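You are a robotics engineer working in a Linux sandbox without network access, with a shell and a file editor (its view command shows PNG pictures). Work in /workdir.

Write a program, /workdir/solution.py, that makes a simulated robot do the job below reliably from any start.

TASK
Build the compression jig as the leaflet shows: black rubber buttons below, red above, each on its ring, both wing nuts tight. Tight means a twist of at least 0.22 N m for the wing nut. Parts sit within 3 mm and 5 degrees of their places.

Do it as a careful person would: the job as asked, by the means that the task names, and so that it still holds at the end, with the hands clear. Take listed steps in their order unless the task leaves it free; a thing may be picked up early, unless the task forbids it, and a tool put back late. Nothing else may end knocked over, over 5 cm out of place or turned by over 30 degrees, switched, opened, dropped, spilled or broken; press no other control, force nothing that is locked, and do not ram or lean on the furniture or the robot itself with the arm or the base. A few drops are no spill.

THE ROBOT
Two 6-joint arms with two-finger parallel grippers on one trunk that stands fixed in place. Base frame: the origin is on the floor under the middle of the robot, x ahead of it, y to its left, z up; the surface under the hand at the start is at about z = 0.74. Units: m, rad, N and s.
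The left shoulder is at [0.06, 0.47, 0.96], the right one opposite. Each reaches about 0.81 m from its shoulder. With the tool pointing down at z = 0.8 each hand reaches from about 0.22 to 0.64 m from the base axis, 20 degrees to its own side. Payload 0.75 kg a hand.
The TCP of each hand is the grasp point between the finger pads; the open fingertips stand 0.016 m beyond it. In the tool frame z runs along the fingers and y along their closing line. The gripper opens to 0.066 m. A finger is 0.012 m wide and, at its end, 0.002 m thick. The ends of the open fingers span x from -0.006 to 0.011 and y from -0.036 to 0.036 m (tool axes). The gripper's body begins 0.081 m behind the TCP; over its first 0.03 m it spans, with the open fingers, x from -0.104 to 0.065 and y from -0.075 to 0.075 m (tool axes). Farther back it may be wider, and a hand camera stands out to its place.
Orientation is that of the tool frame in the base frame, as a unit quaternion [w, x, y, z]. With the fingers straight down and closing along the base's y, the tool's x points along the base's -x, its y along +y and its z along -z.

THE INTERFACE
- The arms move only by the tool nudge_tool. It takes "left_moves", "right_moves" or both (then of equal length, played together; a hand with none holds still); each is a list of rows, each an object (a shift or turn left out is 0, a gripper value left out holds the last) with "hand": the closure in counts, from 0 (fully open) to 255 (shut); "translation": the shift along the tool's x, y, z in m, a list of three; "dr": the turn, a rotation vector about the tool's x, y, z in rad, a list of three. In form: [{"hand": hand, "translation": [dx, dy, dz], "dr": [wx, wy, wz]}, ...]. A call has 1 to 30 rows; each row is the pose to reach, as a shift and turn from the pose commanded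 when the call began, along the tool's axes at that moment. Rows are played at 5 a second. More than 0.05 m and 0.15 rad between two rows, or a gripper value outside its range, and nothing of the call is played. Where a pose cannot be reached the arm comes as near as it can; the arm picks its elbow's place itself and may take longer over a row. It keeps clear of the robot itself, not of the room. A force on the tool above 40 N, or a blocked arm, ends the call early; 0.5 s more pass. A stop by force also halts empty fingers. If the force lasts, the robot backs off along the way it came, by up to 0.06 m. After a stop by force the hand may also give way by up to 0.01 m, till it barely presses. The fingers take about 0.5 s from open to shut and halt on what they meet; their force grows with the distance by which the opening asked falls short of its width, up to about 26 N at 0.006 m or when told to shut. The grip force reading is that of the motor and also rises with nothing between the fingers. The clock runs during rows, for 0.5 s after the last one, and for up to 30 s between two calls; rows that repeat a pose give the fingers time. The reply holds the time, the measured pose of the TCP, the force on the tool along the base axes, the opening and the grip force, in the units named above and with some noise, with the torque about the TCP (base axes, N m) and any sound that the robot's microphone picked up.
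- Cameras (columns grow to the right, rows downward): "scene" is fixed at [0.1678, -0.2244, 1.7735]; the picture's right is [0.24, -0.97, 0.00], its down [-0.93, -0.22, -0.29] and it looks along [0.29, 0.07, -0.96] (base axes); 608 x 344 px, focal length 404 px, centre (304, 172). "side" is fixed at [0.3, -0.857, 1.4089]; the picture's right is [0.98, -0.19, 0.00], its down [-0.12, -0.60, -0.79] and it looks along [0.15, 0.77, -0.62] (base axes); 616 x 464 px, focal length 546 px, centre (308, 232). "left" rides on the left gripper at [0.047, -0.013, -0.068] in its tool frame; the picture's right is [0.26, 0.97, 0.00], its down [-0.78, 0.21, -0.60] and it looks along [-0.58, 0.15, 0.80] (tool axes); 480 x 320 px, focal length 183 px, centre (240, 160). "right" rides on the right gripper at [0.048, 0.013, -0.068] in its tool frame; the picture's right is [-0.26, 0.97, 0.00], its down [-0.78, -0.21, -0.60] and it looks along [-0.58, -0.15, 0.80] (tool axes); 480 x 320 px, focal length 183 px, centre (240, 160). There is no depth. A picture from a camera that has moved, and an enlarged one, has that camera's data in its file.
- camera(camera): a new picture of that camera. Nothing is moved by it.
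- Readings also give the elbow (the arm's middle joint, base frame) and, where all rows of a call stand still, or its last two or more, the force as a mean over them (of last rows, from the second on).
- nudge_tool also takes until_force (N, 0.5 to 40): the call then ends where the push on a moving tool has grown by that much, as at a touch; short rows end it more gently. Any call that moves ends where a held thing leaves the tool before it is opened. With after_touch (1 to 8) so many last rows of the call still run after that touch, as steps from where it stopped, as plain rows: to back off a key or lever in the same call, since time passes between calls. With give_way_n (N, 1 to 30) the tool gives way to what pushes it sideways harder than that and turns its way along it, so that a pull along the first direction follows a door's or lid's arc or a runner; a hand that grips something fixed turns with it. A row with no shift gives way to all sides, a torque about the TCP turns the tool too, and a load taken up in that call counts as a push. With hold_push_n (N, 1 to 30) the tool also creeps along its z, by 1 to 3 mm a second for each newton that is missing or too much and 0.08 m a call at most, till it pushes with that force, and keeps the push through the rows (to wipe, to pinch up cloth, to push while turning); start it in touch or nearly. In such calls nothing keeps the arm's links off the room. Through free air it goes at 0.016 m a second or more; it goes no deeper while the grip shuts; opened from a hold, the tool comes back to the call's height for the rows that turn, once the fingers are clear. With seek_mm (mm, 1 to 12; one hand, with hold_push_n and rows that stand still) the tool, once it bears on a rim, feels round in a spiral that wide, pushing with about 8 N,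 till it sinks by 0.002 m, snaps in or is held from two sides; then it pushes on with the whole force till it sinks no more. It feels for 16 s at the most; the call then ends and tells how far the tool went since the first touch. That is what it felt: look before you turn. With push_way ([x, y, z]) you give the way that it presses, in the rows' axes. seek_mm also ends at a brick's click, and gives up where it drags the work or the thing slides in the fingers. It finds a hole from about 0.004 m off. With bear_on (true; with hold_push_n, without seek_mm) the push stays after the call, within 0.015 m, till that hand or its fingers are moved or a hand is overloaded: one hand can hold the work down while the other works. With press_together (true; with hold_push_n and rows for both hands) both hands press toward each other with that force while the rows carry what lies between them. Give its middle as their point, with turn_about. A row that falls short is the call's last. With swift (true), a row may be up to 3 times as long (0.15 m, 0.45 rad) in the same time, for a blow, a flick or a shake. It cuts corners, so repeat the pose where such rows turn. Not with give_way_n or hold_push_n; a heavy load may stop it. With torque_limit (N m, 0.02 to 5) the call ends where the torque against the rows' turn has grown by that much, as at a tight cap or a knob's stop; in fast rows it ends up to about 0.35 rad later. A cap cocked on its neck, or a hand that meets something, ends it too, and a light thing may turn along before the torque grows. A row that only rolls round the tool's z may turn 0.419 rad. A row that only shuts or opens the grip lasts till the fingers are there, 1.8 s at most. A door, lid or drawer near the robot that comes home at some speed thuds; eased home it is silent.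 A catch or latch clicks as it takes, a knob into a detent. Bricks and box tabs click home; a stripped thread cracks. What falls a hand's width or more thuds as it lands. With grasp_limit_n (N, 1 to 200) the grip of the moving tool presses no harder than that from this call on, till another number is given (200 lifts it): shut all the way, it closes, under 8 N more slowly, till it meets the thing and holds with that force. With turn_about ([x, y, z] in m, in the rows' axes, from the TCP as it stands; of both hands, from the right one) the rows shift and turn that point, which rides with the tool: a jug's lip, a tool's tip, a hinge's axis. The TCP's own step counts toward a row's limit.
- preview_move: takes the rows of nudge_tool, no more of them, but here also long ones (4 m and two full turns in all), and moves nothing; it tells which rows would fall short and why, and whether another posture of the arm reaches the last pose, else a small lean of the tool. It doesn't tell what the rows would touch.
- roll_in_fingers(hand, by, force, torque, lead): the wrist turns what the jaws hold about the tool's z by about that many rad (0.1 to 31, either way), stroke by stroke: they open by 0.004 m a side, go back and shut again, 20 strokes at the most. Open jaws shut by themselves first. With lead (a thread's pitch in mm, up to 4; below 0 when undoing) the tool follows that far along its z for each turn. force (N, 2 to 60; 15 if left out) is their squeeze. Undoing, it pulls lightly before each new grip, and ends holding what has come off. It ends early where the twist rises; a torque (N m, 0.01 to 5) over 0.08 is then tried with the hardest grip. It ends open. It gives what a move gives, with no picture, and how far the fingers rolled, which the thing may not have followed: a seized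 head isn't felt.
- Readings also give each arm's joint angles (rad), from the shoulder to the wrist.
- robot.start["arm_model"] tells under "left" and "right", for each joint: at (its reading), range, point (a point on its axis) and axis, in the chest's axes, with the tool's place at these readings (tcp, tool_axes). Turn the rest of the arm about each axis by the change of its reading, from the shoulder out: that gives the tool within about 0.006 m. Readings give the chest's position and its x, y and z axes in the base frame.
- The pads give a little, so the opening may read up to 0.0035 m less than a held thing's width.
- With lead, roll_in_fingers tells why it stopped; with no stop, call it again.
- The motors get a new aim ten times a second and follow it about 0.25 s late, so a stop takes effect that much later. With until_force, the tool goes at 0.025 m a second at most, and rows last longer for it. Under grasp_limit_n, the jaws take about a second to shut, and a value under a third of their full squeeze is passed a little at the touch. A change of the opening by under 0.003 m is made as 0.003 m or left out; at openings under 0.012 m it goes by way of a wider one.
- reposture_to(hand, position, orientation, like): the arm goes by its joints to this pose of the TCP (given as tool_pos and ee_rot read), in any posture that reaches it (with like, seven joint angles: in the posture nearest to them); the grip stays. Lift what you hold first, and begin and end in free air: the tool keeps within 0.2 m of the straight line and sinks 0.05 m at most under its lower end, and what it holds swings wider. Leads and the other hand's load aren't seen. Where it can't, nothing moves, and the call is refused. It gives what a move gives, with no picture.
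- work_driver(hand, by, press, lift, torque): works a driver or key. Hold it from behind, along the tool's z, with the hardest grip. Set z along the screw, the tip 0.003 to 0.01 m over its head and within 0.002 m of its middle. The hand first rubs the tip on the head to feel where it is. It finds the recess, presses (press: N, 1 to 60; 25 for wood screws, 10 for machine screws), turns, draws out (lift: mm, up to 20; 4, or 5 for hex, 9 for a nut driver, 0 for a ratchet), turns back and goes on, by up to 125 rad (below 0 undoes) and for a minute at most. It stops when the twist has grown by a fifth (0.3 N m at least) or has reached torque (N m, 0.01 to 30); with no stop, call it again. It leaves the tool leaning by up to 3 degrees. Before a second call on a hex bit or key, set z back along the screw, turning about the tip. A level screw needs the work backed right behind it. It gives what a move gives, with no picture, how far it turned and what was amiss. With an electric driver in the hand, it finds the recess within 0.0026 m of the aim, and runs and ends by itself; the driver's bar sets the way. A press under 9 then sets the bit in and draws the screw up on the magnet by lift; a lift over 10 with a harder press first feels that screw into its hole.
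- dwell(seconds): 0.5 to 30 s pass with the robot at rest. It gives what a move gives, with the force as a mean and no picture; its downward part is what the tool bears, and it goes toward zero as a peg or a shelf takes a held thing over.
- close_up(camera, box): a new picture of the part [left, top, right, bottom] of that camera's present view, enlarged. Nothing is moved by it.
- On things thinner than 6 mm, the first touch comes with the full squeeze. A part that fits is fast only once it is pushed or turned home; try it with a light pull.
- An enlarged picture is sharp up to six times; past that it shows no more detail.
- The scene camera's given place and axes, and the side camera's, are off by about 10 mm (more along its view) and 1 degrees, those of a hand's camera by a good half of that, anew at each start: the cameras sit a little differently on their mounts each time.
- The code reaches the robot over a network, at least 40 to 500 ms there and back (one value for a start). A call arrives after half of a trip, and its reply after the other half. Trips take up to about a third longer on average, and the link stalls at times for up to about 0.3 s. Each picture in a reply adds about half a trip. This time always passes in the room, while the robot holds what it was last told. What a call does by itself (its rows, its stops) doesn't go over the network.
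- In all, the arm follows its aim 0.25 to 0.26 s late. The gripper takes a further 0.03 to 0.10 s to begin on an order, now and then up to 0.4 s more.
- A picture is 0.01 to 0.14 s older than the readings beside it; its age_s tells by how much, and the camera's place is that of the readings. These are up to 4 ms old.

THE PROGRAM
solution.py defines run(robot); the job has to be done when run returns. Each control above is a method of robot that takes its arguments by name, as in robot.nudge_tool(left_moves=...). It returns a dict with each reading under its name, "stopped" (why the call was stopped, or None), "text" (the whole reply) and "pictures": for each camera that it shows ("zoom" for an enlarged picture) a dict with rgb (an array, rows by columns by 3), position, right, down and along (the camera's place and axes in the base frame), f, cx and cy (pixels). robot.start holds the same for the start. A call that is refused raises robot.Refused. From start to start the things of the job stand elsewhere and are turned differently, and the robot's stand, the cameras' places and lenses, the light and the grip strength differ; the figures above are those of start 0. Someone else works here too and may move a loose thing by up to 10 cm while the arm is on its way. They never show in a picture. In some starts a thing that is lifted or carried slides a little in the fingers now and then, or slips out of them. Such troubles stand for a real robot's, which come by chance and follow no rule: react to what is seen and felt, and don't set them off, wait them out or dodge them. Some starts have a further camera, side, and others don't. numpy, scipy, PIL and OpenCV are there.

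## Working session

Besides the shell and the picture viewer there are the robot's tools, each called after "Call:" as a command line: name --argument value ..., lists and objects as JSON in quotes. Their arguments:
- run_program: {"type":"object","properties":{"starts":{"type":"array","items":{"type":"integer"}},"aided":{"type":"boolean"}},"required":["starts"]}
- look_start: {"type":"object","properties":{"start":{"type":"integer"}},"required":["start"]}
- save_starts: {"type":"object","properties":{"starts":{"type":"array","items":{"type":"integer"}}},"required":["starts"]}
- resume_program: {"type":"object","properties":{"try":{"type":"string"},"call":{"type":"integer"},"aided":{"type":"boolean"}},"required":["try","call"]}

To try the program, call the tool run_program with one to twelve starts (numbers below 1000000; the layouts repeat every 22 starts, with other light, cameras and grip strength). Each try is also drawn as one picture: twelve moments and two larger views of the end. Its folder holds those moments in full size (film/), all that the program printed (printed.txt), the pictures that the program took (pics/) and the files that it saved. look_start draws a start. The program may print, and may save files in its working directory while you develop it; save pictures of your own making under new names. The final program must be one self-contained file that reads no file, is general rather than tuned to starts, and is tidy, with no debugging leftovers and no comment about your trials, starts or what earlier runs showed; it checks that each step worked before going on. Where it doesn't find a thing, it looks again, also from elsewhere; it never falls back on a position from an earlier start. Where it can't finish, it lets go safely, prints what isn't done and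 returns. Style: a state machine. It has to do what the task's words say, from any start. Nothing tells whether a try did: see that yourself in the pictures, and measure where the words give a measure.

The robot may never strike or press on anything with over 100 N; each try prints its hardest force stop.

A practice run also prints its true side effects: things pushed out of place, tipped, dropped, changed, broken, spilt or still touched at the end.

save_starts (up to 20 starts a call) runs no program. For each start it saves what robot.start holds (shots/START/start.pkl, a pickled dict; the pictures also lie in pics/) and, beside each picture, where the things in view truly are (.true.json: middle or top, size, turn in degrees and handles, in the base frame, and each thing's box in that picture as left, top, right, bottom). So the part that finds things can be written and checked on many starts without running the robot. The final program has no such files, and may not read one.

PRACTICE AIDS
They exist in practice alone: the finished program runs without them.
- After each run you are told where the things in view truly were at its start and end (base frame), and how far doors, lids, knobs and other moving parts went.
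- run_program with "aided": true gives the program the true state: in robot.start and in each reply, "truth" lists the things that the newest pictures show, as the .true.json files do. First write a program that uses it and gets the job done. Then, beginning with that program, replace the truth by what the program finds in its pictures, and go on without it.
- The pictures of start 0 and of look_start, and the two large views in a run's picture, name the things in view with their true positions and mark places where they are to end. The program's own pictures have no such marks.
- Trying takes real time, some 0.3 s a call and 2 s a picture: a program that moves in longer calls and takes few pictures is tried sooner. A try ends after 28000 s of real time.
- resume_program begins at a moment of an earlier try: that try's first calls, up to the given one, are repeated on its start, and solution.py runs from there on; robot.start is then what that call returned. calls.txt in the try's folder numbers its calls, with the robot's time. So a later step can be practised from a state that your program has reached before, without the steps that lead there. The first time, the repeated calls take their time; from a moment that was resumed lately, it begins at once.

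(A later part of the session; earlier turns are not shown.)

View /workdir/pics/mont0.png

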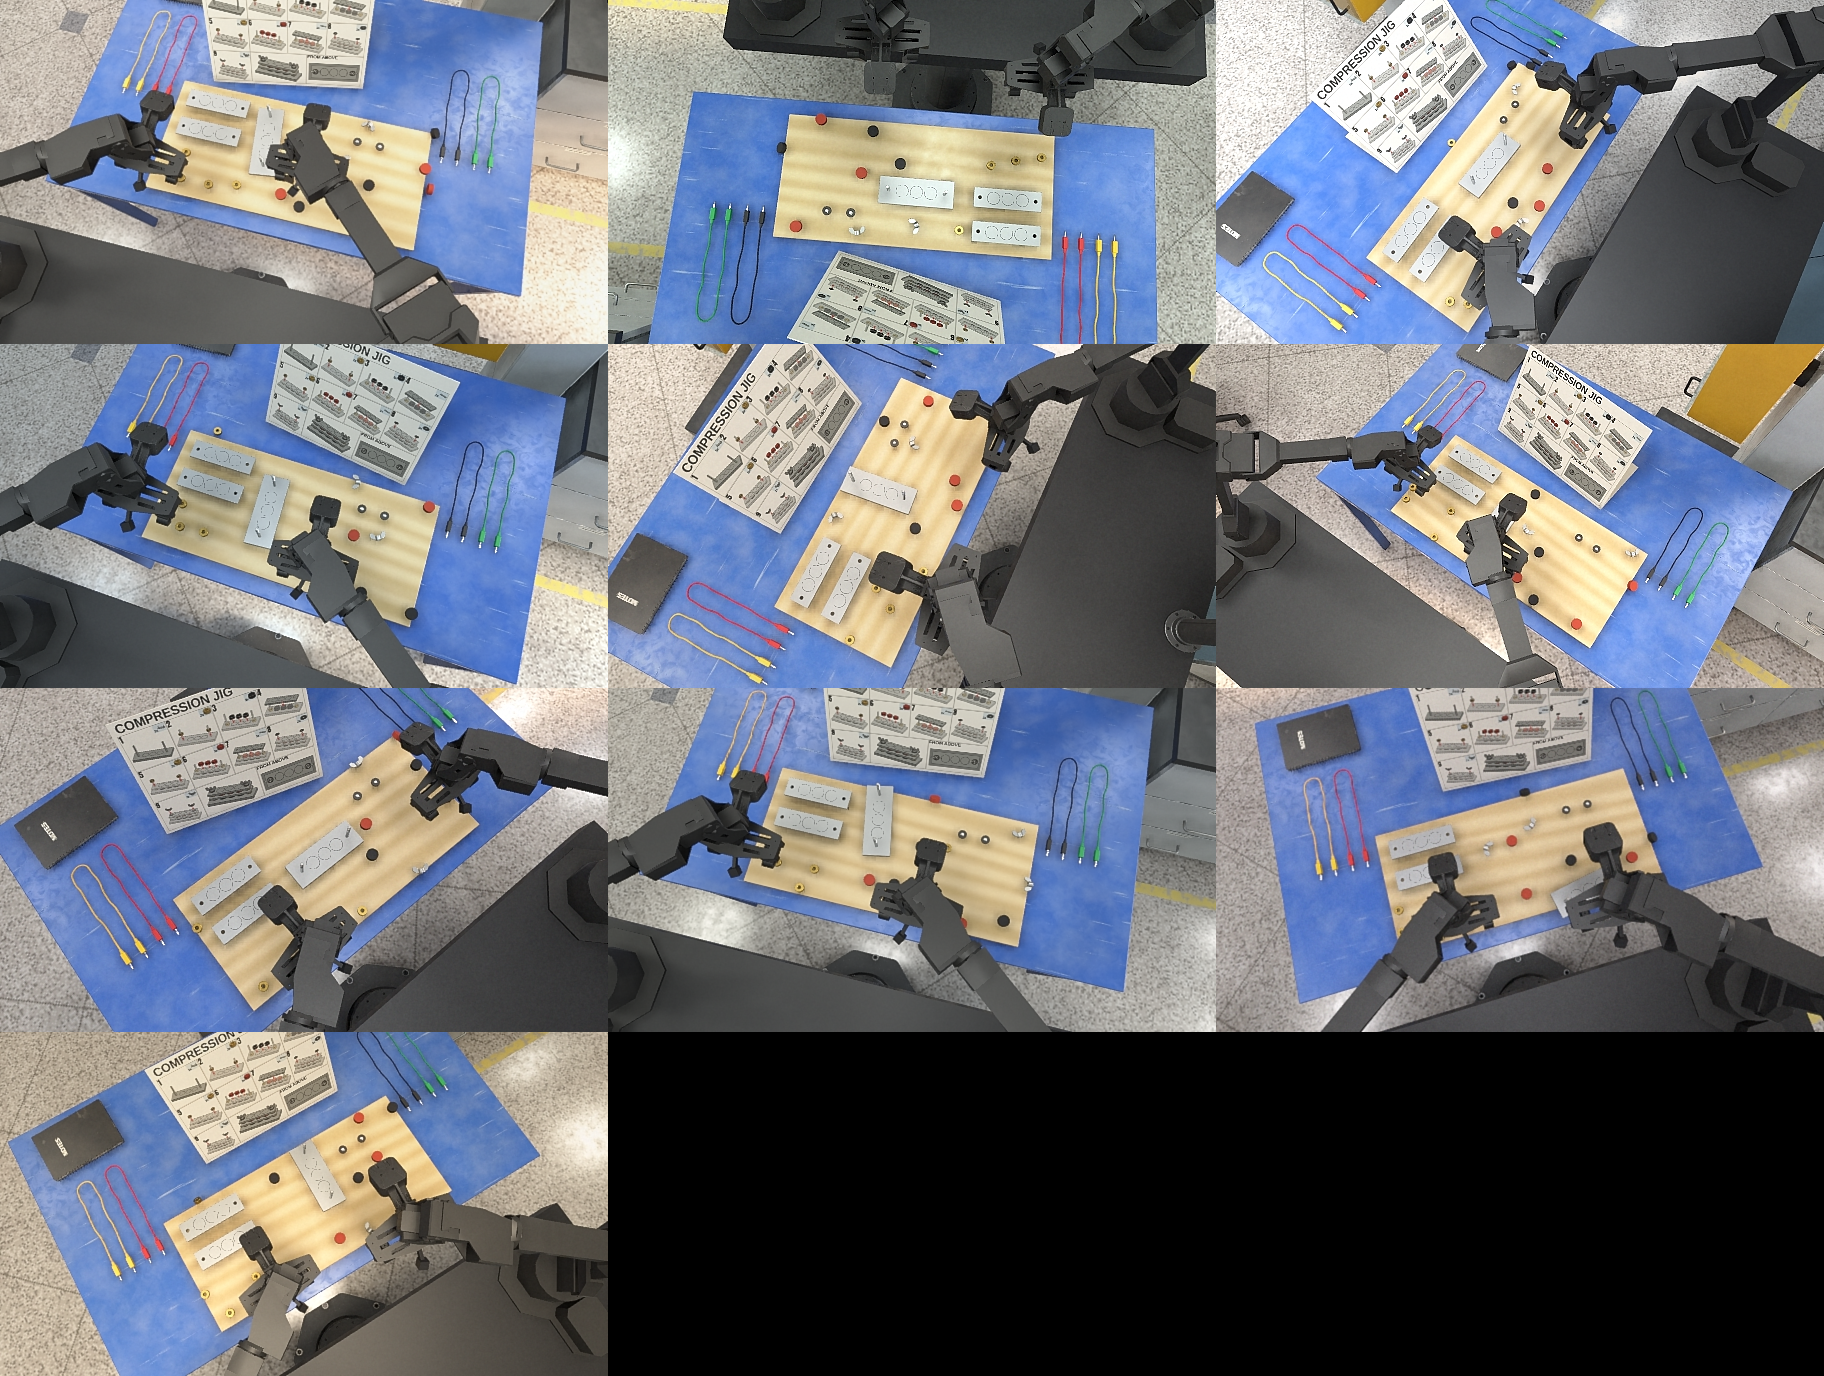

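View /workdir/pics/mont1.png

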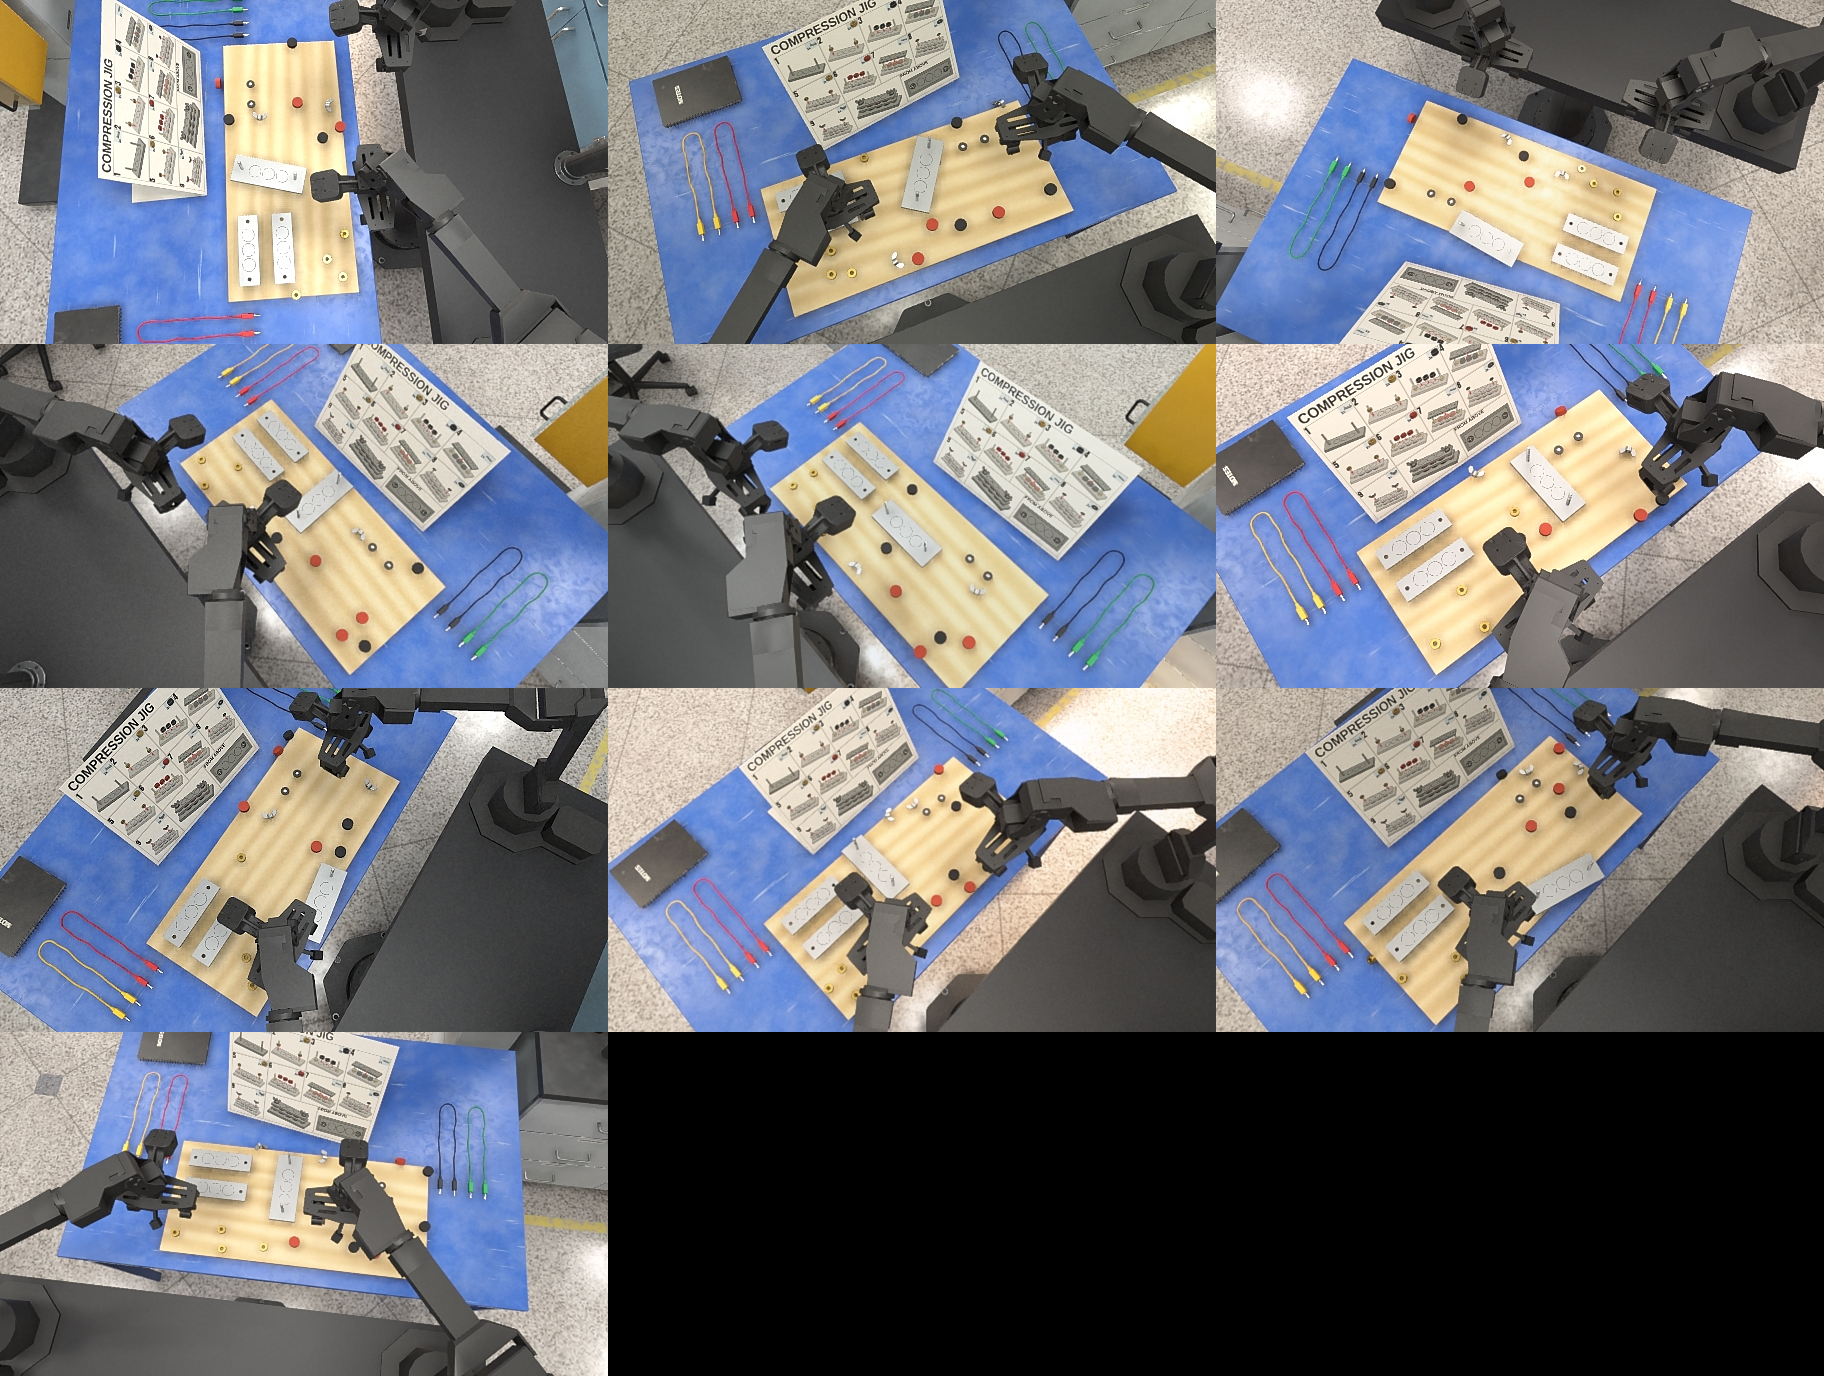

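```bash
cd /workdir; cat > tool_starts.py <<'E'
import json,glob,pickle
import numpy as np
for s in range(20):
    seen={}
    for f in glob.glob(f'shots/{s}/pics/*.true.json'):
        for t in json.load(open(f))['things']:
            seen[(t['name'],tuple(t['centre']))]=t
    st=pickle.load(open(f'shots/{s}/start.pkl','rb'))
    L=list(seen.values())
    b=[t for t in L if 'base' in t['name']][0]
    p=[t for t in L if 'plate' in t['name']][0]
    out=f"{s} side={'side' in st['pictures']} n={len(seen)} base{b['centre'][:2]}@{b['yaw']} py={p['centre'][1]}"
    for t in L:
        if 'wing' in t['name'] or (('button' in t['name'] or 'spacer' in t['name']) and (t['tilt'] or t['centre'][2]<0.756)):
            out+=f" | {t['name'][:5]}{t['centre']} t{t['tilt']}"
    print(out)
E
python3 tool_starts.py; python3 - <<'E'
import pickle
for s in range(20):
    st=pickle.load(open(f'/workdir/shots/{s}/start.pkl','rb'))
    p=st['pictures']
    print(s,p['scene']['position'],p['scene']['f'],p['side']['position'] if 'side' in p else None,p['side']['f'] if 'side' in p else None, st['chest position'])
E
```

```text
0 side=True n=16 base[0.527, -0.017]@8.0 py=0.14 | black[0.655, -0.447, 0.754] t45 | red r[0.498, -0.456, 0.754] t90 | wing [0.633, -0.271, 0.76] t90
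1 side=True n=16 base[0.515, -0.09]@-90.0 py=0.14 | black[0.428, -0.447, 0.754] t42 | wing [0.624, -0.23, 0.76] t90
2 side=True n=16 base[0.536, -0.12]@87.0 py=0.14 | brass[0.666, -0.115, 0.745] t0 | black[0.665, -0.419, 0.753] t32 | black[0.617, -0.449, 0.753] t36 | wing [0.608, -0.355, 0.76] t90
3 side=True n=16 base[0.499, 0.078]@4.0 py=0.24 | brass[0.677, 0.29, 0.745] t180 | wing [0.523, -0.209, 0.76] t90
4 side=True n=16 base[0.558, -0.015]@-174.0 py=0.24 | wing [0.534, -0.172, 0.76] t90
5 side=True n=16 base[0.453, -0.033]@1.0 py=0.14 | red r[0.548, -0.449, 0.753] t37 | wing [0.515, -0.114, 0.76] t90
6 side=True n=16 base[0.515, -0.09]@-90.0 py=0.14 | red r[0.646, -0.447, 0.754] t45 | wing [0.342, -0.245, 0.76] t90
7 side=True n=16 base[0.567, 0.02]@11.0 py=0.19 | red r[0.661, -0.11, 0.754] t46 | wing [0.618, -0.342, 0.76] t90
8 side=True n=16 base[0.36, -0.242]@100.0 py=0.14 | black[0.662, -0.159, 0.754] t45 | black[0.445, -0.448, 0.754] t40 | wing [0.568, -0.147, 0.76] t90
9 side=True n=16 base[0.555, -0.154]@178.0 py=0.14 | brass[0.663, 0.153, 0.751] t44 | wing [0.359, -0.196, 0.76] t90
10 side=True n=16 base[0.542, -0.051]@-15.0 py=0.14 | red r[0.669, -0.321, 0.755] t90 | wing [0.368, -0.236, 0.76] t90
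11 side=True n=16 base[0.499, -0.081]@147.0 py=0.19 | wing [0.613, -0.341, 0.75] t76
12 side=True n=16 base[0.633, -0.074]@83.0 py=0.19 | red r[0.402, -0.405, 0.755] t90 | wing [0.358, -0.129, 0.76] t90
13 side=True n=16 base[0.556, -0.066]@-177.0 py=0.14 | wing [0.579, -0.202, 0.76] t90
14 side=True n=16 base[0.515, -0.09]@-90.0 py=0.14 | wing [0.536, -0.316, 0.76] t90
15 side=True n=16 base[0.531, -0.178]@-177.0 py=0.14 | red r[0.662, -0.323, 0.754] t41 | wing [0.48, -0.38, 0.76] t90
16 side=True n=16 base[0.347, -0.045]@-80.0 py=0.14 | black[0.665, -0.402, 0.753] t34 | red r[0.663, -0.345, 0.753] t38 | wing [0.579, -0.173, 0.76] t90
17 side=True n=16 base[0.563, -0.04]@179.0 py=0.14 | wing [0.623, -0.241, 0.76] t90
18 side=True n=16 base[0.354, -0.116]@-106.0 py=0.19 | brass[0.545, 0.318, 0.751] t45 | black[0.663, -0.219, 0.753] t37 | wing [0.533, -0.369, 0.76] t90
19 side=True n=16 base[0.495, -0.1]@-1.0 py=0.09 | red r[0.611, -0.409, 0.754] t45 | wing [0.597, -0.193, 0.76] t90
0 [ 0.1678 -0.2244  1.7735] 404.0 [ 0.3    -0.857   1.4089] 545.7 [-0.0001, 0.0, 0.9597]
1 [ 0.6224 -0.0978  1.7547] 397.3 [0.2823 0.5673 1.8835] 637.4 [0.0, 0.0, 0.9599]
2 [0.2823 0.1361 1.7461] 384.2 [ 0.1439 -0.7764  1.4047] 630.0 [-0.0001, -0.0002, 0.9599]
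3 [ 0.2259 -0.1141  1.7536] 414.9 [1.0424 0.0895 1.5364] 564.8 [0.0001, -0.0, 0.9602]
4 [0.3291 0.2241 1.7322] 401.1 [0.7265 0.6228 1.4119] 547.2 [-0.0001, 0.0001, 0.9602]
5 [ 0.1107 -0.3667  2.0628] 472.6 [ 0.7554 -0.7005  1.4534] 494.6 [0.0001, 0.0, 0.9599]
6 [0.3072 0.1341 1.7491] 438.0 [ 1.0277 -0.4092  1.5439] 505.4 [0.0001, -0.0, 0.9598]
7 [ 0.2513 -0.131   1.7329] 393.1 [ 0.1539 -0.7285  1.3218] 541.3 [0.0001, -0.0, 0.9601]
8 [ 0.2733 -0.0389  1.7534] 380.5 [ 0.3025 -0.6352  1.5682] 473.3 [-0.0, 0.0001, 0.9599]
9 [0.3245 0.0141 1.79  ] 403.8 [ 1.0082 -0.244   1.5711] 537.0 [0.0, -0.0001, 0.9599]
10 [0.5047 0.1872 1.7417] 383.5 [ 0.1802 -0.7161  1.4693] 533.5 [-0.0002, 0.0, 0.96]
11 [0.2005 0.0505 1.7514] 416.2 [0.8813 0.1347 1.6134] 548.7 [-0.0001, 0.0001, 0.96]
12 [0.6373 0.0107 1.7485] 368.4 [ 0.3134 -0.7129  1.4566] 484.2 [0.0001, 0.0001, 0.9599]
13 [ 0.3084 -0.2912  1.7346] 385.1 [0.2599 0.3918 1.5873] 546.5 [-0.0, -0.0, 0.9598]
14 [ 0.2827 -0.3952  1.7125] 402.0 [ 0.0341 -0.9595  1.654 ] 637.4 [-0.0001, -0.0001, 0.9597]
15 [0.2502 0.1096 1.7051] 446.5 [0.3055 0.5903 1.3601] 492.0 [0.0, 0.0, 0.9601]
16 [0.2801 0.1369 1.7728] 419.9 [1.1677 0.6097 1.6114] 637.4 [-0.0001, 0.0, 0.9601]
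17 [0.2294 0.1386 1.7614] 409.8 [ 0.3575 -0.8198  1.3774] 609.6 [-0.0002, -0.0001, 0.9601]
18 [0.2496 0.1359 1.7892] 449.5 [ 0.0796 -0.8283  1.8195] 637.4 [0.0, 0.0, 0.9602]
19 [ 0.141  -0.1864  1.764 ] 392.8 [ 0.0745 -0.816   1.4045] 637.4 [0.0002, -0.0, 0.96]
```

```bash
cd /workdir
cat > solution.py <<'E'
import numpy as np, time, pickle
from scipy.spatial.transform import Rotation as Rot
def pose(r,h):
    q=r[h+'_ee_rot']; return np.array(r[h+'_tool_pos']),Rot.from_quat([q[1],q[2],q[3],q[0]]).as_matrix()
def run(robot):
    log=[]
    def show(tag,r,h='right'):
        print(tag,round(r['time'],2),r[h+'_tool_pos'],r[h+'_ee_rot'],r[h+'_wrist_force'],r[h+'_wrist_torque'],r[h+'_grip_width'],r['stopped'],list(r.get('pictures',{})), round(time.time()-t0,1))
        log.append((tag,{k:v for k,v in r.items() if k!='pictures'}))
    t0=time.time()
    r=robot.start; show('start',r)
    r=robot.nudge_tool(right_moves=[{'translation':[0,0,0.02*(i+1)]} for i in range(5)])
    print(r['text']); show('down .1',r)
    r=robot.dwell(seconds=1); show('dwell',r); print(r['text'])
    r=robot.camera(camera='right'); show('cam',r); print(r['text'])
    for d in ([1,0,0],[0,1,0],[0,0,1]):
      for s in [1]*8+[-1]*8:
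        r=robot.nudge_tool(right_moves=[{'translation':[0.001*s*x for x in d]}]); show(f'{d}{s}',r)
    r=robot.preview_move(right_moves=[{'translation':[-0.3,0,0]}]); print(r['text'])
    r=robot.reposture_to(hand='right',position=[0.45,-0.25,0.85],orientation=[0,0,1,0]); show('repost',r); print(r['text'])
    r=robot.close_up(camera='right',box=[150,80,330,200]); show('zoom',r)
    r=robot.nudge_tool(right_moves=[{'hand':255}]); show('shut',r)
    r=robot.camera(camera='right'); show('cam',r)
    r=robot.camera(camera='side'); show('cam',r)
    r=robot.camera(camera='scene'); show('cam',r)
    pickle.dump(log,open('log.pkl','wb'))
E
```

```text
(no output)
```

Call:
run_program --starts '[0]'

```text
start 0: the program crashed; ended at 3 s after 3 calls; force stops 0; side effects: none; picture: runs/003_start0/film.png
truly, at the start (base frame, m): compression jig base middle [0.527, -0.017, 0.79], turned 8.0 degrees; brass spacer middle [0.393, 0.028, 0.757], turned -55.0 degrees; brass spacer middle [0.378, 0.099, 0.757], turned 107.0 degrees; black rubber button middle [0.375, -0.142, 0.758], turned 116.0 degrees; black rubber button middle [0.471, -0.302, 0.758], turned 59.0 degrees; black rubber button middle [0.655, -0.447, 0.754], turned 48.0 degrees; pressure plate middle [0.515, 0.14, 0.766], turned -90.0 degrees; brass spacer middle [0.378, 0.174, 0.757], turned -151.0 degrees; brass spacer middle [0.448, 0.183, 0.757], turned -54.0 degrees; red rubber button middle [0.396, -0.089, 0.758], turned 52.0 degrees; red rubber button middle [0.548, -0.435, 0.758], turned -60.0 degrees; red rubber button middle [0.498, -0.456, 0.754], turned -180.0 degrees; pressure plate middle [0.6, 0.14, 0.766], turned -90.0 degrees; thick washer middle [0.58, -0.25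, 0.762], turned -90.0 degrees; thick washer middle [0.58, -0.31, 0.762], turned -90.0 degrees; wing nut middle [0.633, -0.271, 0.76], turned -115.0 degrees
truly, at the end (base frame, m): compression jig base middle [0.527, -0.017, 0.79], turned 8.0 degrees; brass spacer middle [0.393, 0.028, 0.757], turned -55.0 degrees; brass spacer middle [0.378, 0.099, 0.757], turned 107.0 degrees; black rubber button middle [0.375, -0.142, 0.758], turned 116.0 degrees; black rubber button middle [0.471, -0.302, 0.758], turned 59.0 degrees; black rubber button middle [0.655, -0.447, 0.754], turned 48.0 degrees; pressure plate middle [0.515, 0.14, 0.766], turned -90.0 degrees; brass spacer middle [0.378, 0.174, 0.757], turned -151.0 degrees; brass spacer middle [0.448, 0.183, 0.757], turned -54.0 degrees; red rubber button middle [0.396, -0.089, 0.758], turned 52.0 degrees; red rubber button middle [0.548, -0.435, 0.758], turned -60.0 degrees; red rubber button middle [0.498, -0.456, 0.754], turned -180.0 degrees; pressure plate middle [0.6, 0.14, 0.766], turned -90.0 degrees; thick washer middle [0.58, -0.25, 0.762], turned -90.0 degrees; thick washer middle [0.58, -0.31, 0.762], turned -90.0 degrees; wing nut middle [0.633, -0.271, 0.76], turned -115.0 degrees
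291, 0.1296, 0.9976]
left_ee_rot: [-0.008, 0.002, 1.0, 0.009]
left_wrist_force: [-2.4, 3.6, -0.9]
left_wrist_torque: [-0.05, -0.01, 0.0]
left_grip_width: 0.066
left_finger_force: 0.0
left_joint angles: [0.902, 0.283, 0.0, 1.403, 0.0, 1.482, 0.897]
left_elbow: [0.1471, 0.3601, 1.2311]
right_tool_pos: [0.3845, -0.1572, 0.8706]
right_ee_rot: [-0.003, -0.003, 1.0, -0.002]
right_wrist_force: [0.4, 1.2, 4.2]
right_wrist_torque: [-0.02, 0.08, -0.04]
right_grip_width: 0.066
right_finger_force: 0.1
right_joint angles: [0.766, 0.45, 0.0, 1.585, 0.002, 1.115, 0.757]
right_elbow: [0.1929, -0.342, 1.2041]
right joints allow a turn about the tool's z of: [2.269, -3.665]
chest position: [-0.0001, 0.0, 0.9597]
chest axes: [[1.0, 0.0, 0.0], [0.0, 1.0, 0.0], [0.0, 0.0, 1.0]]
down .1 1.6 [0.3845, -0.1572, 0.8706] [-0.003, -0.003, 1.0, -0.002] [0.4, 1.2, 4.2] [-0.02, 0.08, -0.04] 0.066 None [] 0.9
dwell 3.2 [0.3845, -0.1574, 0.8698] [-0.003, -0.003, 1.0, -0.003] [0.0, 0.5, 3.0] [-0.05, 0.13, -0.03] 0.066 None [] 1.7
time: 3.2
left_tool_pos: [0.3292, 0.1295, 0.9976]
left_ee_rot: [-0.008, 0.002, 1.0, 0.009]
left_wrist_force: [-3.2, 2.5, -1.7]
left_mean force: [-2.64, 2.9, -1.25]
left_wrist_torque: [-0.04, 0.0, 0.04]
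left_grip_width: 0.066
left_finger_force: 0.0
left_joint angles: [0.902, 0.283, 0.0, 1.403, 0.0, 1.482, 0.899]
left_elbow: [0.1469, 0.3589, 1.231]
right_tool_pos: [0.3845, -0.1574, 0.8698]
right_ee_rot: [-0.003, -0.003, 1.0, -0.003]
right_wrist_force: [0.0, 0.5, 3.0]
right_mean force: [0.55, 1.08, 3.13]
right_wrist_torque: [-0.05, 0.13, -0.03]
right_grip_width: 0.066
right_finger_force: 0.0
right_joint angles: [0.766, 0.45, 0.0, 1.587, 0.002, 1.115, 0.757]
right_elbow: [0.1929, -0.342, 1.2041]
chest position: [-0.0001, 0.0, 0.9597]
chest axes: [[1.0, 0.0, 0.0], [0.0, 1.0, 0.0], [0.0, 0.0, 1.0]]
Traceback (most recent call last):
  File "solution.py", line 15, in run
    r=robot.camera(camera='right'); show('cam',r); print(r['text'])
                                    ~~~~^^^^^^^^^
  File "solution.py", line 8, in show
    print(tag,round(r['time'],2),r[h+'_tool_pos'],r[h+'_ee_rot'],r[h+'_wrist_force'],r[h+'_wrist_torque'],r[h+'_grip_width'],r['stopped'],list(r.get('pictures',{})), round(time.time()-t0,1))
                    ~^^^^^^^^
KeyError: 'time'
```

```bash
cd /workdir; d=$(ls -d runs/* | tail -1); cat $d/printed.txt; ls $d $d/pics | head -40
```

```text
start 0.0 [0.3853, -0.1575, 0.9634] [-0.009, -0.003, 1.0, -0.007] [-0.6, 0.8, -1.1] [-0.01, -0.03, 0.02] 0.066 None ['scene', 'right', 'left', 'side'] 0.0
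time: 1.6
left_tool_pos: [0.3291, 0.1296, 0.9976]
left_ee_rot: [-0.008, 0.002, 1.0, 0.009]
left_wrist_force: [-2.4, 3.6, -0.9]
left_wrist_torque: [-0.05, -0.01, 0.0]
left_grip_width: 0.066
left_finger_force: 0.0
left_joint angles: [0.902, 0.283, 0.0, 1.403, 0.0, 1.482, 0.897]
left_elbow: [0.1471, 0.3601, 1.2311]
right_tool_pos: [0.3845, -0.1572, 0.8706]
right_ee_rot: [-0.003, -0.003, 1.0, -0.002]
right_wrist_force: [0.4, 1.2, 4.2]
right_wrist_torque: [-0.02, 0.08, -0.04]
right_grip_width: 0.066
right_finger_force: 0.1
right_joint angles: [0.766, 0.45, 0.0, 1.585, 0.002, 1.115, 0.757]
right_elbow: [0.1929, -0.342, 1.2041]
right joints allow a turn about the tool's z of: [2.269, -3.665]
chest position: [-0.0001, 0.0, 0.9597]
chest axes: [[1.0, 0.0, 0.0], [0.0, 1.0, 0.0], [0.0, 0.0, 1.0]]
down .1 1.6 [0.3845, -0.1572, 0.8706] [-0.003, -0.003, 1.0, -0.002] [0.4, 1.2, 4.2] [-0.02, 0.08, -0.04] 0.066 None [] 0.9
dwell 3.2 [0.3845, -0.1574, 0.8698] [-0.003, -0.003, 1.0, -0.003] [0.0, 0.5, 3.0] [-0.05, 0.13, -0.03] 0.066 None [] 1.7
time: 3.2
left_tool_pos: [0.3292, 0.1295, 0.9976]
left_ee_rot: [-0.008, 0.002, 1.0, 0.009]
left_wrist_force: [-3.2, 2.5, -1.7]
left_mean force: [-2.64, 2.9, -1.25]
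left_wrist_torque: [-0.04, 0.0, 0.04]
left_grip_width: 0.066
left_finger_force: 0.0
left_joint angles: [0.902, 0.283, 0.0, 1.403, 0.0, 1.482, 0.899]
left_elbow: [0.1469, 0.3589, 1.231]
right_tool_pos: [0.3845, -0.1574, 0.8698]
right_ee_rot: [-0.003, -0.003, 1.0, -0.003]
right_wrist_force: [0.0, 0.5, 3.0]
right_mean force: [0.55, 1.08, 3.13]
right_wrist_torque: [-0.05, 0.13, -0.03]
right_grip_width: 0.066
right_finger_force: 0.0
right_joint angles: [0.766, 0.45, 0.0, 1.587, 0.002, 1.115, 0.757]
right_elbow: [0.1929, -0.342, 1.2041]
chest position: [-0.0001, 0.0, 0.9597]
chest axes: [[1.0, 0.0, 0.0], [0.0, 1.0, 0.0], [0.0, 0.0, 1.0]]
Traceback (most recent call last):
  File "solution.py", line 15, in run
    r=robot.camera(camera='right'); show('cam',r); print(r['text'])
                                    ~~~~^^^^^^^^^
  File "solution.py", line 8, in show
    print(tag,round(r['time'],2),r[h+'_tool_pos'],r[h+'_ee_rot'],r[h+'_wrist_force'],r[h+'_wrist_torque'],r[h+'_grip_width'],r['stopped'],list(r.get('pictures',{})), round(time.time()-t0,1))
                    ~^^^^^^^^
KeyError: 'time'
runs/003_start0:
calls.txt
film
film.png
pics
printed.txt
solution.py

runs/003_start0/pics:
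000_left.json
000_left.png
000_right.json
000_right.png
000_scene.json
000_scene.png
000_side.json
000_side.png
003_right.json
003_right.png
```

```bash
cd /workdir; cat > solution.py <<'E'
import numpy as np, time, pickle
from scipy.spatial.transform import Rotation as Rot
def run(robot):
    log=[]
    def show(tag,r,h='right'):
        if 'time' in r: print(tag,round(r['time'],2),r[h+'_tool_pos'],r[h+'_ee_rot'],r[h+'_wrist_force'],r[h+'_joint angles'],r[h+'_grip_width'],r['stopped'],list(r.get('pictures',{})), round(time.time()-t0,1))
        else: print(tag,list(r),r['text'],round(time.time()-t0,1))
        log.append((tag,r))
    t0=time.time()
    r=robot.start; show('start',r)
    r=robot.nudge_tool(right_moves=[{'translation':[0,0,0.02*(i+1)]} for i in range(5)])
    show('down .1',r)
    r=robot.camera(camera='right'); show('cam',r)
    for d in ([1,0,0],[0,0,1]):
      for s in [1]*10+[-1]*12:
        r=robot.nudge_tool(right_moves=[{'translation':[0.002*s*x for x in d]}]); show(f'{d}{s}',r)
    r=robot.preview_move(right_moves=[{'translation':[-0.3,0,0]}]); print(r['text'])
    r=robot.reposture_to(hand='right',position=[0.45,-0.25,0.85],orientation=[0,0,1,0]); show('repost',r)
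    r=robot.close_up(camera='right',box=[150,80,330,200]); show('zoom',r)
    r=robot.camera(camera='right'); show('cam',r)
    r=robot.nudge_tool(right_moves=[{'hand':255}]); show('shut',r)
    r=robot.camera(camera='right'); show('cam',r)
    r=robot.close_up(camera='right',box=[180,100,300,180]); show('zoom',r)
    r=robot.close_up(camera='side',box=[230,130,430,330]); show('cam',r)
    pickle.dump(log,open('log.pkl','wb'))
E
```

```text
(no output)
```

Call:
run_program --starts '[0]' --aided true

```text
start 0: the program ran to its end; ended at 41 s after 54 calls; force stops 0; side effects: none; picture: runs/004_start0/film.png
truly, at the start (base frame, m): compression jig base middle [0.527, -0.017, 0.79], turned 8.0 degrees; brass spacer middle [0.393, 0.028, 0.757], turned -55.0 degrees; brass spacer middle [0.378, 0.099, 0.757], turned 107.0 degrees; black rubber button middle [0.375, -0.142, 0.758], turned 116.0 degrees; black rubber button middle [0.471, -0.302, 0.758], turned 59.0 degrees; black rubber button middle [0.655, -0.447, 0.754], turned 48.0 degrees; pressure plate middle [0.515, 0.14, 0.766], turned -90.0 degrees; brass spacer middle [0.378, 0.174, 0.757], turned -151.0 degrees; brass spacer middle [0.448, 0.183, 0.757], turned -54.0 degrees; red rubber button middle [0.396, -0.089, 0.758], turned 52.0 degrees; red rubber button middle [0.548, -0.435, 0.758], turned -60.0 degrees; red rubber button middle [0.498, -0.456, 0.754], turned -180.0 degrees; pressure plate middle [0.6, 0.14, 0.766], turned -90.0 degrees; thick washer middle [0.58, -0.25, 0.762], turned -90.0 degrees; thick washer middle [0.58, -0.31, 0.762], turned -90.0 degrees; wing nut middle [0.633, -0.271, 0.76], turned -115.0 degrees
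truly, at the end (base frame, m): compression jig base middle [0.527, -0.017, 0.79], turned 8.0 degrees; brass spacer middle [0.393, 0.028, 0.757], turned -55.0 degrees; brass spacer middle [0.378, 0.099, 0.757], turned 107.0 degrees; black rubber button middle [0.375, -0.142, 0.758], turned 116.0 degrees; black rubber button middle [0.471, -0.302, 0.758], turned 59.0 degrees; black rubber button middle [0.655, -0.447, 0.754], turned 48.0 degrees; pressure plate middle [0.515, 0.14, 0.766], turned -90.0 degrees; brass spacer middle [0.378, 0.174, 0.757], turned -151.0 degrees; brass spacer middle [0.448, 0.183, 0.757], turned -54.0 degrees; red rubber button middle [0.396, -0.089, 0.758], turned 52.0 degrees; red rubber button middle [0.548, -0.435, 0.758], turned -60.0 degrees; red rubber button middle [0.498, -0.456, 0.754], turned -180.0 degrees; pressure plate middle [0.6, 0.14, 0.766], turned -90.0 degrees; thick washer middle [0.58, -0.25, 0.762], turned -90.0 degrees; thick washer middle [0.58, -0.31, 0.762], turned -90.0 degrees; wing nut middle [0.633, -0.271, 0.76], turned -115.0 degrees
0.492, 0.0, 1.593, 0.002, 1.079, 0.757] 0.066 None [] 18.4
[0, 0, 1]-1 31.3 [0.3844, -0.1586, 0.8495] [-0.011, -0.003, 1.0, -0.01] [-4.5, -3.1, -3.4] [0.764, 0.492, 0.0, 1.593, 0.002, 1.087, 0.757] 0.066 None [] 18.9
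[0, 0, 1]-1 32.1 [0.3842, -0.1589, 0.8497] [-0.011, -0.003, 1.0, -0.01] [-2.3, -1.2, -3.0] [0.764, 0.492, 0.0, 1.592, 0.002, 1.089, 0.757] 0.066 None [] 19.3
[0, 0, 1]-1 32.9 [0.384, -0.1591, 0.8499] [-0.012, -0.003, 1.0, -0.011] [-1.6, -0.3, -3.2] [0.764, 0.49, 0.0, 1.592, 0.002, 1.093, 0.757] 0.066 None [] 19.8
[0, 0, 1]-1 33.8 [0.3833, -0.1599, 0.85] [-0.014, -0.003, 1.0, -0.013] [-0.7, -1.3, -4.9] [0.764, 0.49, 0.0, 1.592, 0.002, 1.098, 0.757] 0.066 None [] 20.3
[0, 0, 1]-1 34.6 [0.3829, -0.1605, 0.8507] [-0.016, -0.003, 1.0, -0.014] [-0.5, -0.2, -5.5] [0.764, 0.49, 0.0, 1.59, 0.002, 1.105, 0.757] 0.066 None [] 20.9
[0, 0, 1]-1 35.4 [0.3828, -0.1604, 0.852] [-0.017, -0.003, 1.0, -0.015] [-1.0, -0.2, -6.4] [0.764, 0.489, 0.0, 1.587, 0.002, 1.11, 0.757] 0.066 None [] 21.4
[0, 0, 1]-1 36.2 [0.383, -0.1602, 0.8541] [-0.017, -0.003, 1.0, -0.015] [0.2, 0.3, -6.2] [0.764, 0.487, 0.0, 1.583, 0.002, 1.117, 0.757] 0.066 None [] 21.8
[0, 0, 1]-1 37.0 [0.3835, -0.1602, 0.8554] [-0.016, -0.003, 1.0, -0.015] [-0.3, 0.2, -5.3] [0.764, 0.485, 0.0, 1.58, 0.002, 1.121, 0.757] 0.066 None [] 22.3
[0, 0, 1]-1 37.9 [0.384, -0.1598, 0.8567] [-0.016, -0.003, 1.0, -0.015] [-0.6, 0.2, -5.3] [0.763, 0.485, 0.0, 1.576, 0.002, 1.124, 0.757] 0.066 None [] 22.8
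right hand would fall short: row 1 (row 1: joint 2 at its end (1 is at the shoulder); short by 0.125 m and 0.0 rad; no clear posture reaches the last pose from here)
repost 39.0 [0.4484, -0.2516, 0.8434] [-0.006, 0.002, 1.0, -0.003] [3.8, 2.4, 2.1] [0.511, 0.482, 0.0, 1.634, 0.002, 1.042, 0.513] 0.066 None [] 23.6
zoom ['stopped', 'text', '2.67 times; it has an f, cx and cy of its own', 'truth', 'pictures'] 2.67 times; it has an f, cx and cy of its own 24.3
cam ['stopped', 'text', 'taken', 'truth', 'pictures'] taken 24.8
shut 40.6 [0.4479, -0.2519, 0.8427] [-0.007, 0.001, 1.0, -0.004] [2.0, 0.5, 2.0] [0.511, 0.482, 0.0, 1.635, 0.002, 1.04, 0.511] 0.0 None [] 25.5
cam ['stopped', 'text', 'taken', 'truth', 'pictures'] taken 26.0
zoom ['stopped', 'text', '4.00 times; it has an f, cx and cy of its own', 'truth', 'pictures'] 4.00 times; it has an f, cx and cy of its own 26.4
cam ['stopped', 'text', '2.32 times; it has an f, cx and cy of its own', 'truth', 'pictures'] 2.32 times; it has an f, cx and cy of its own 27.1
```

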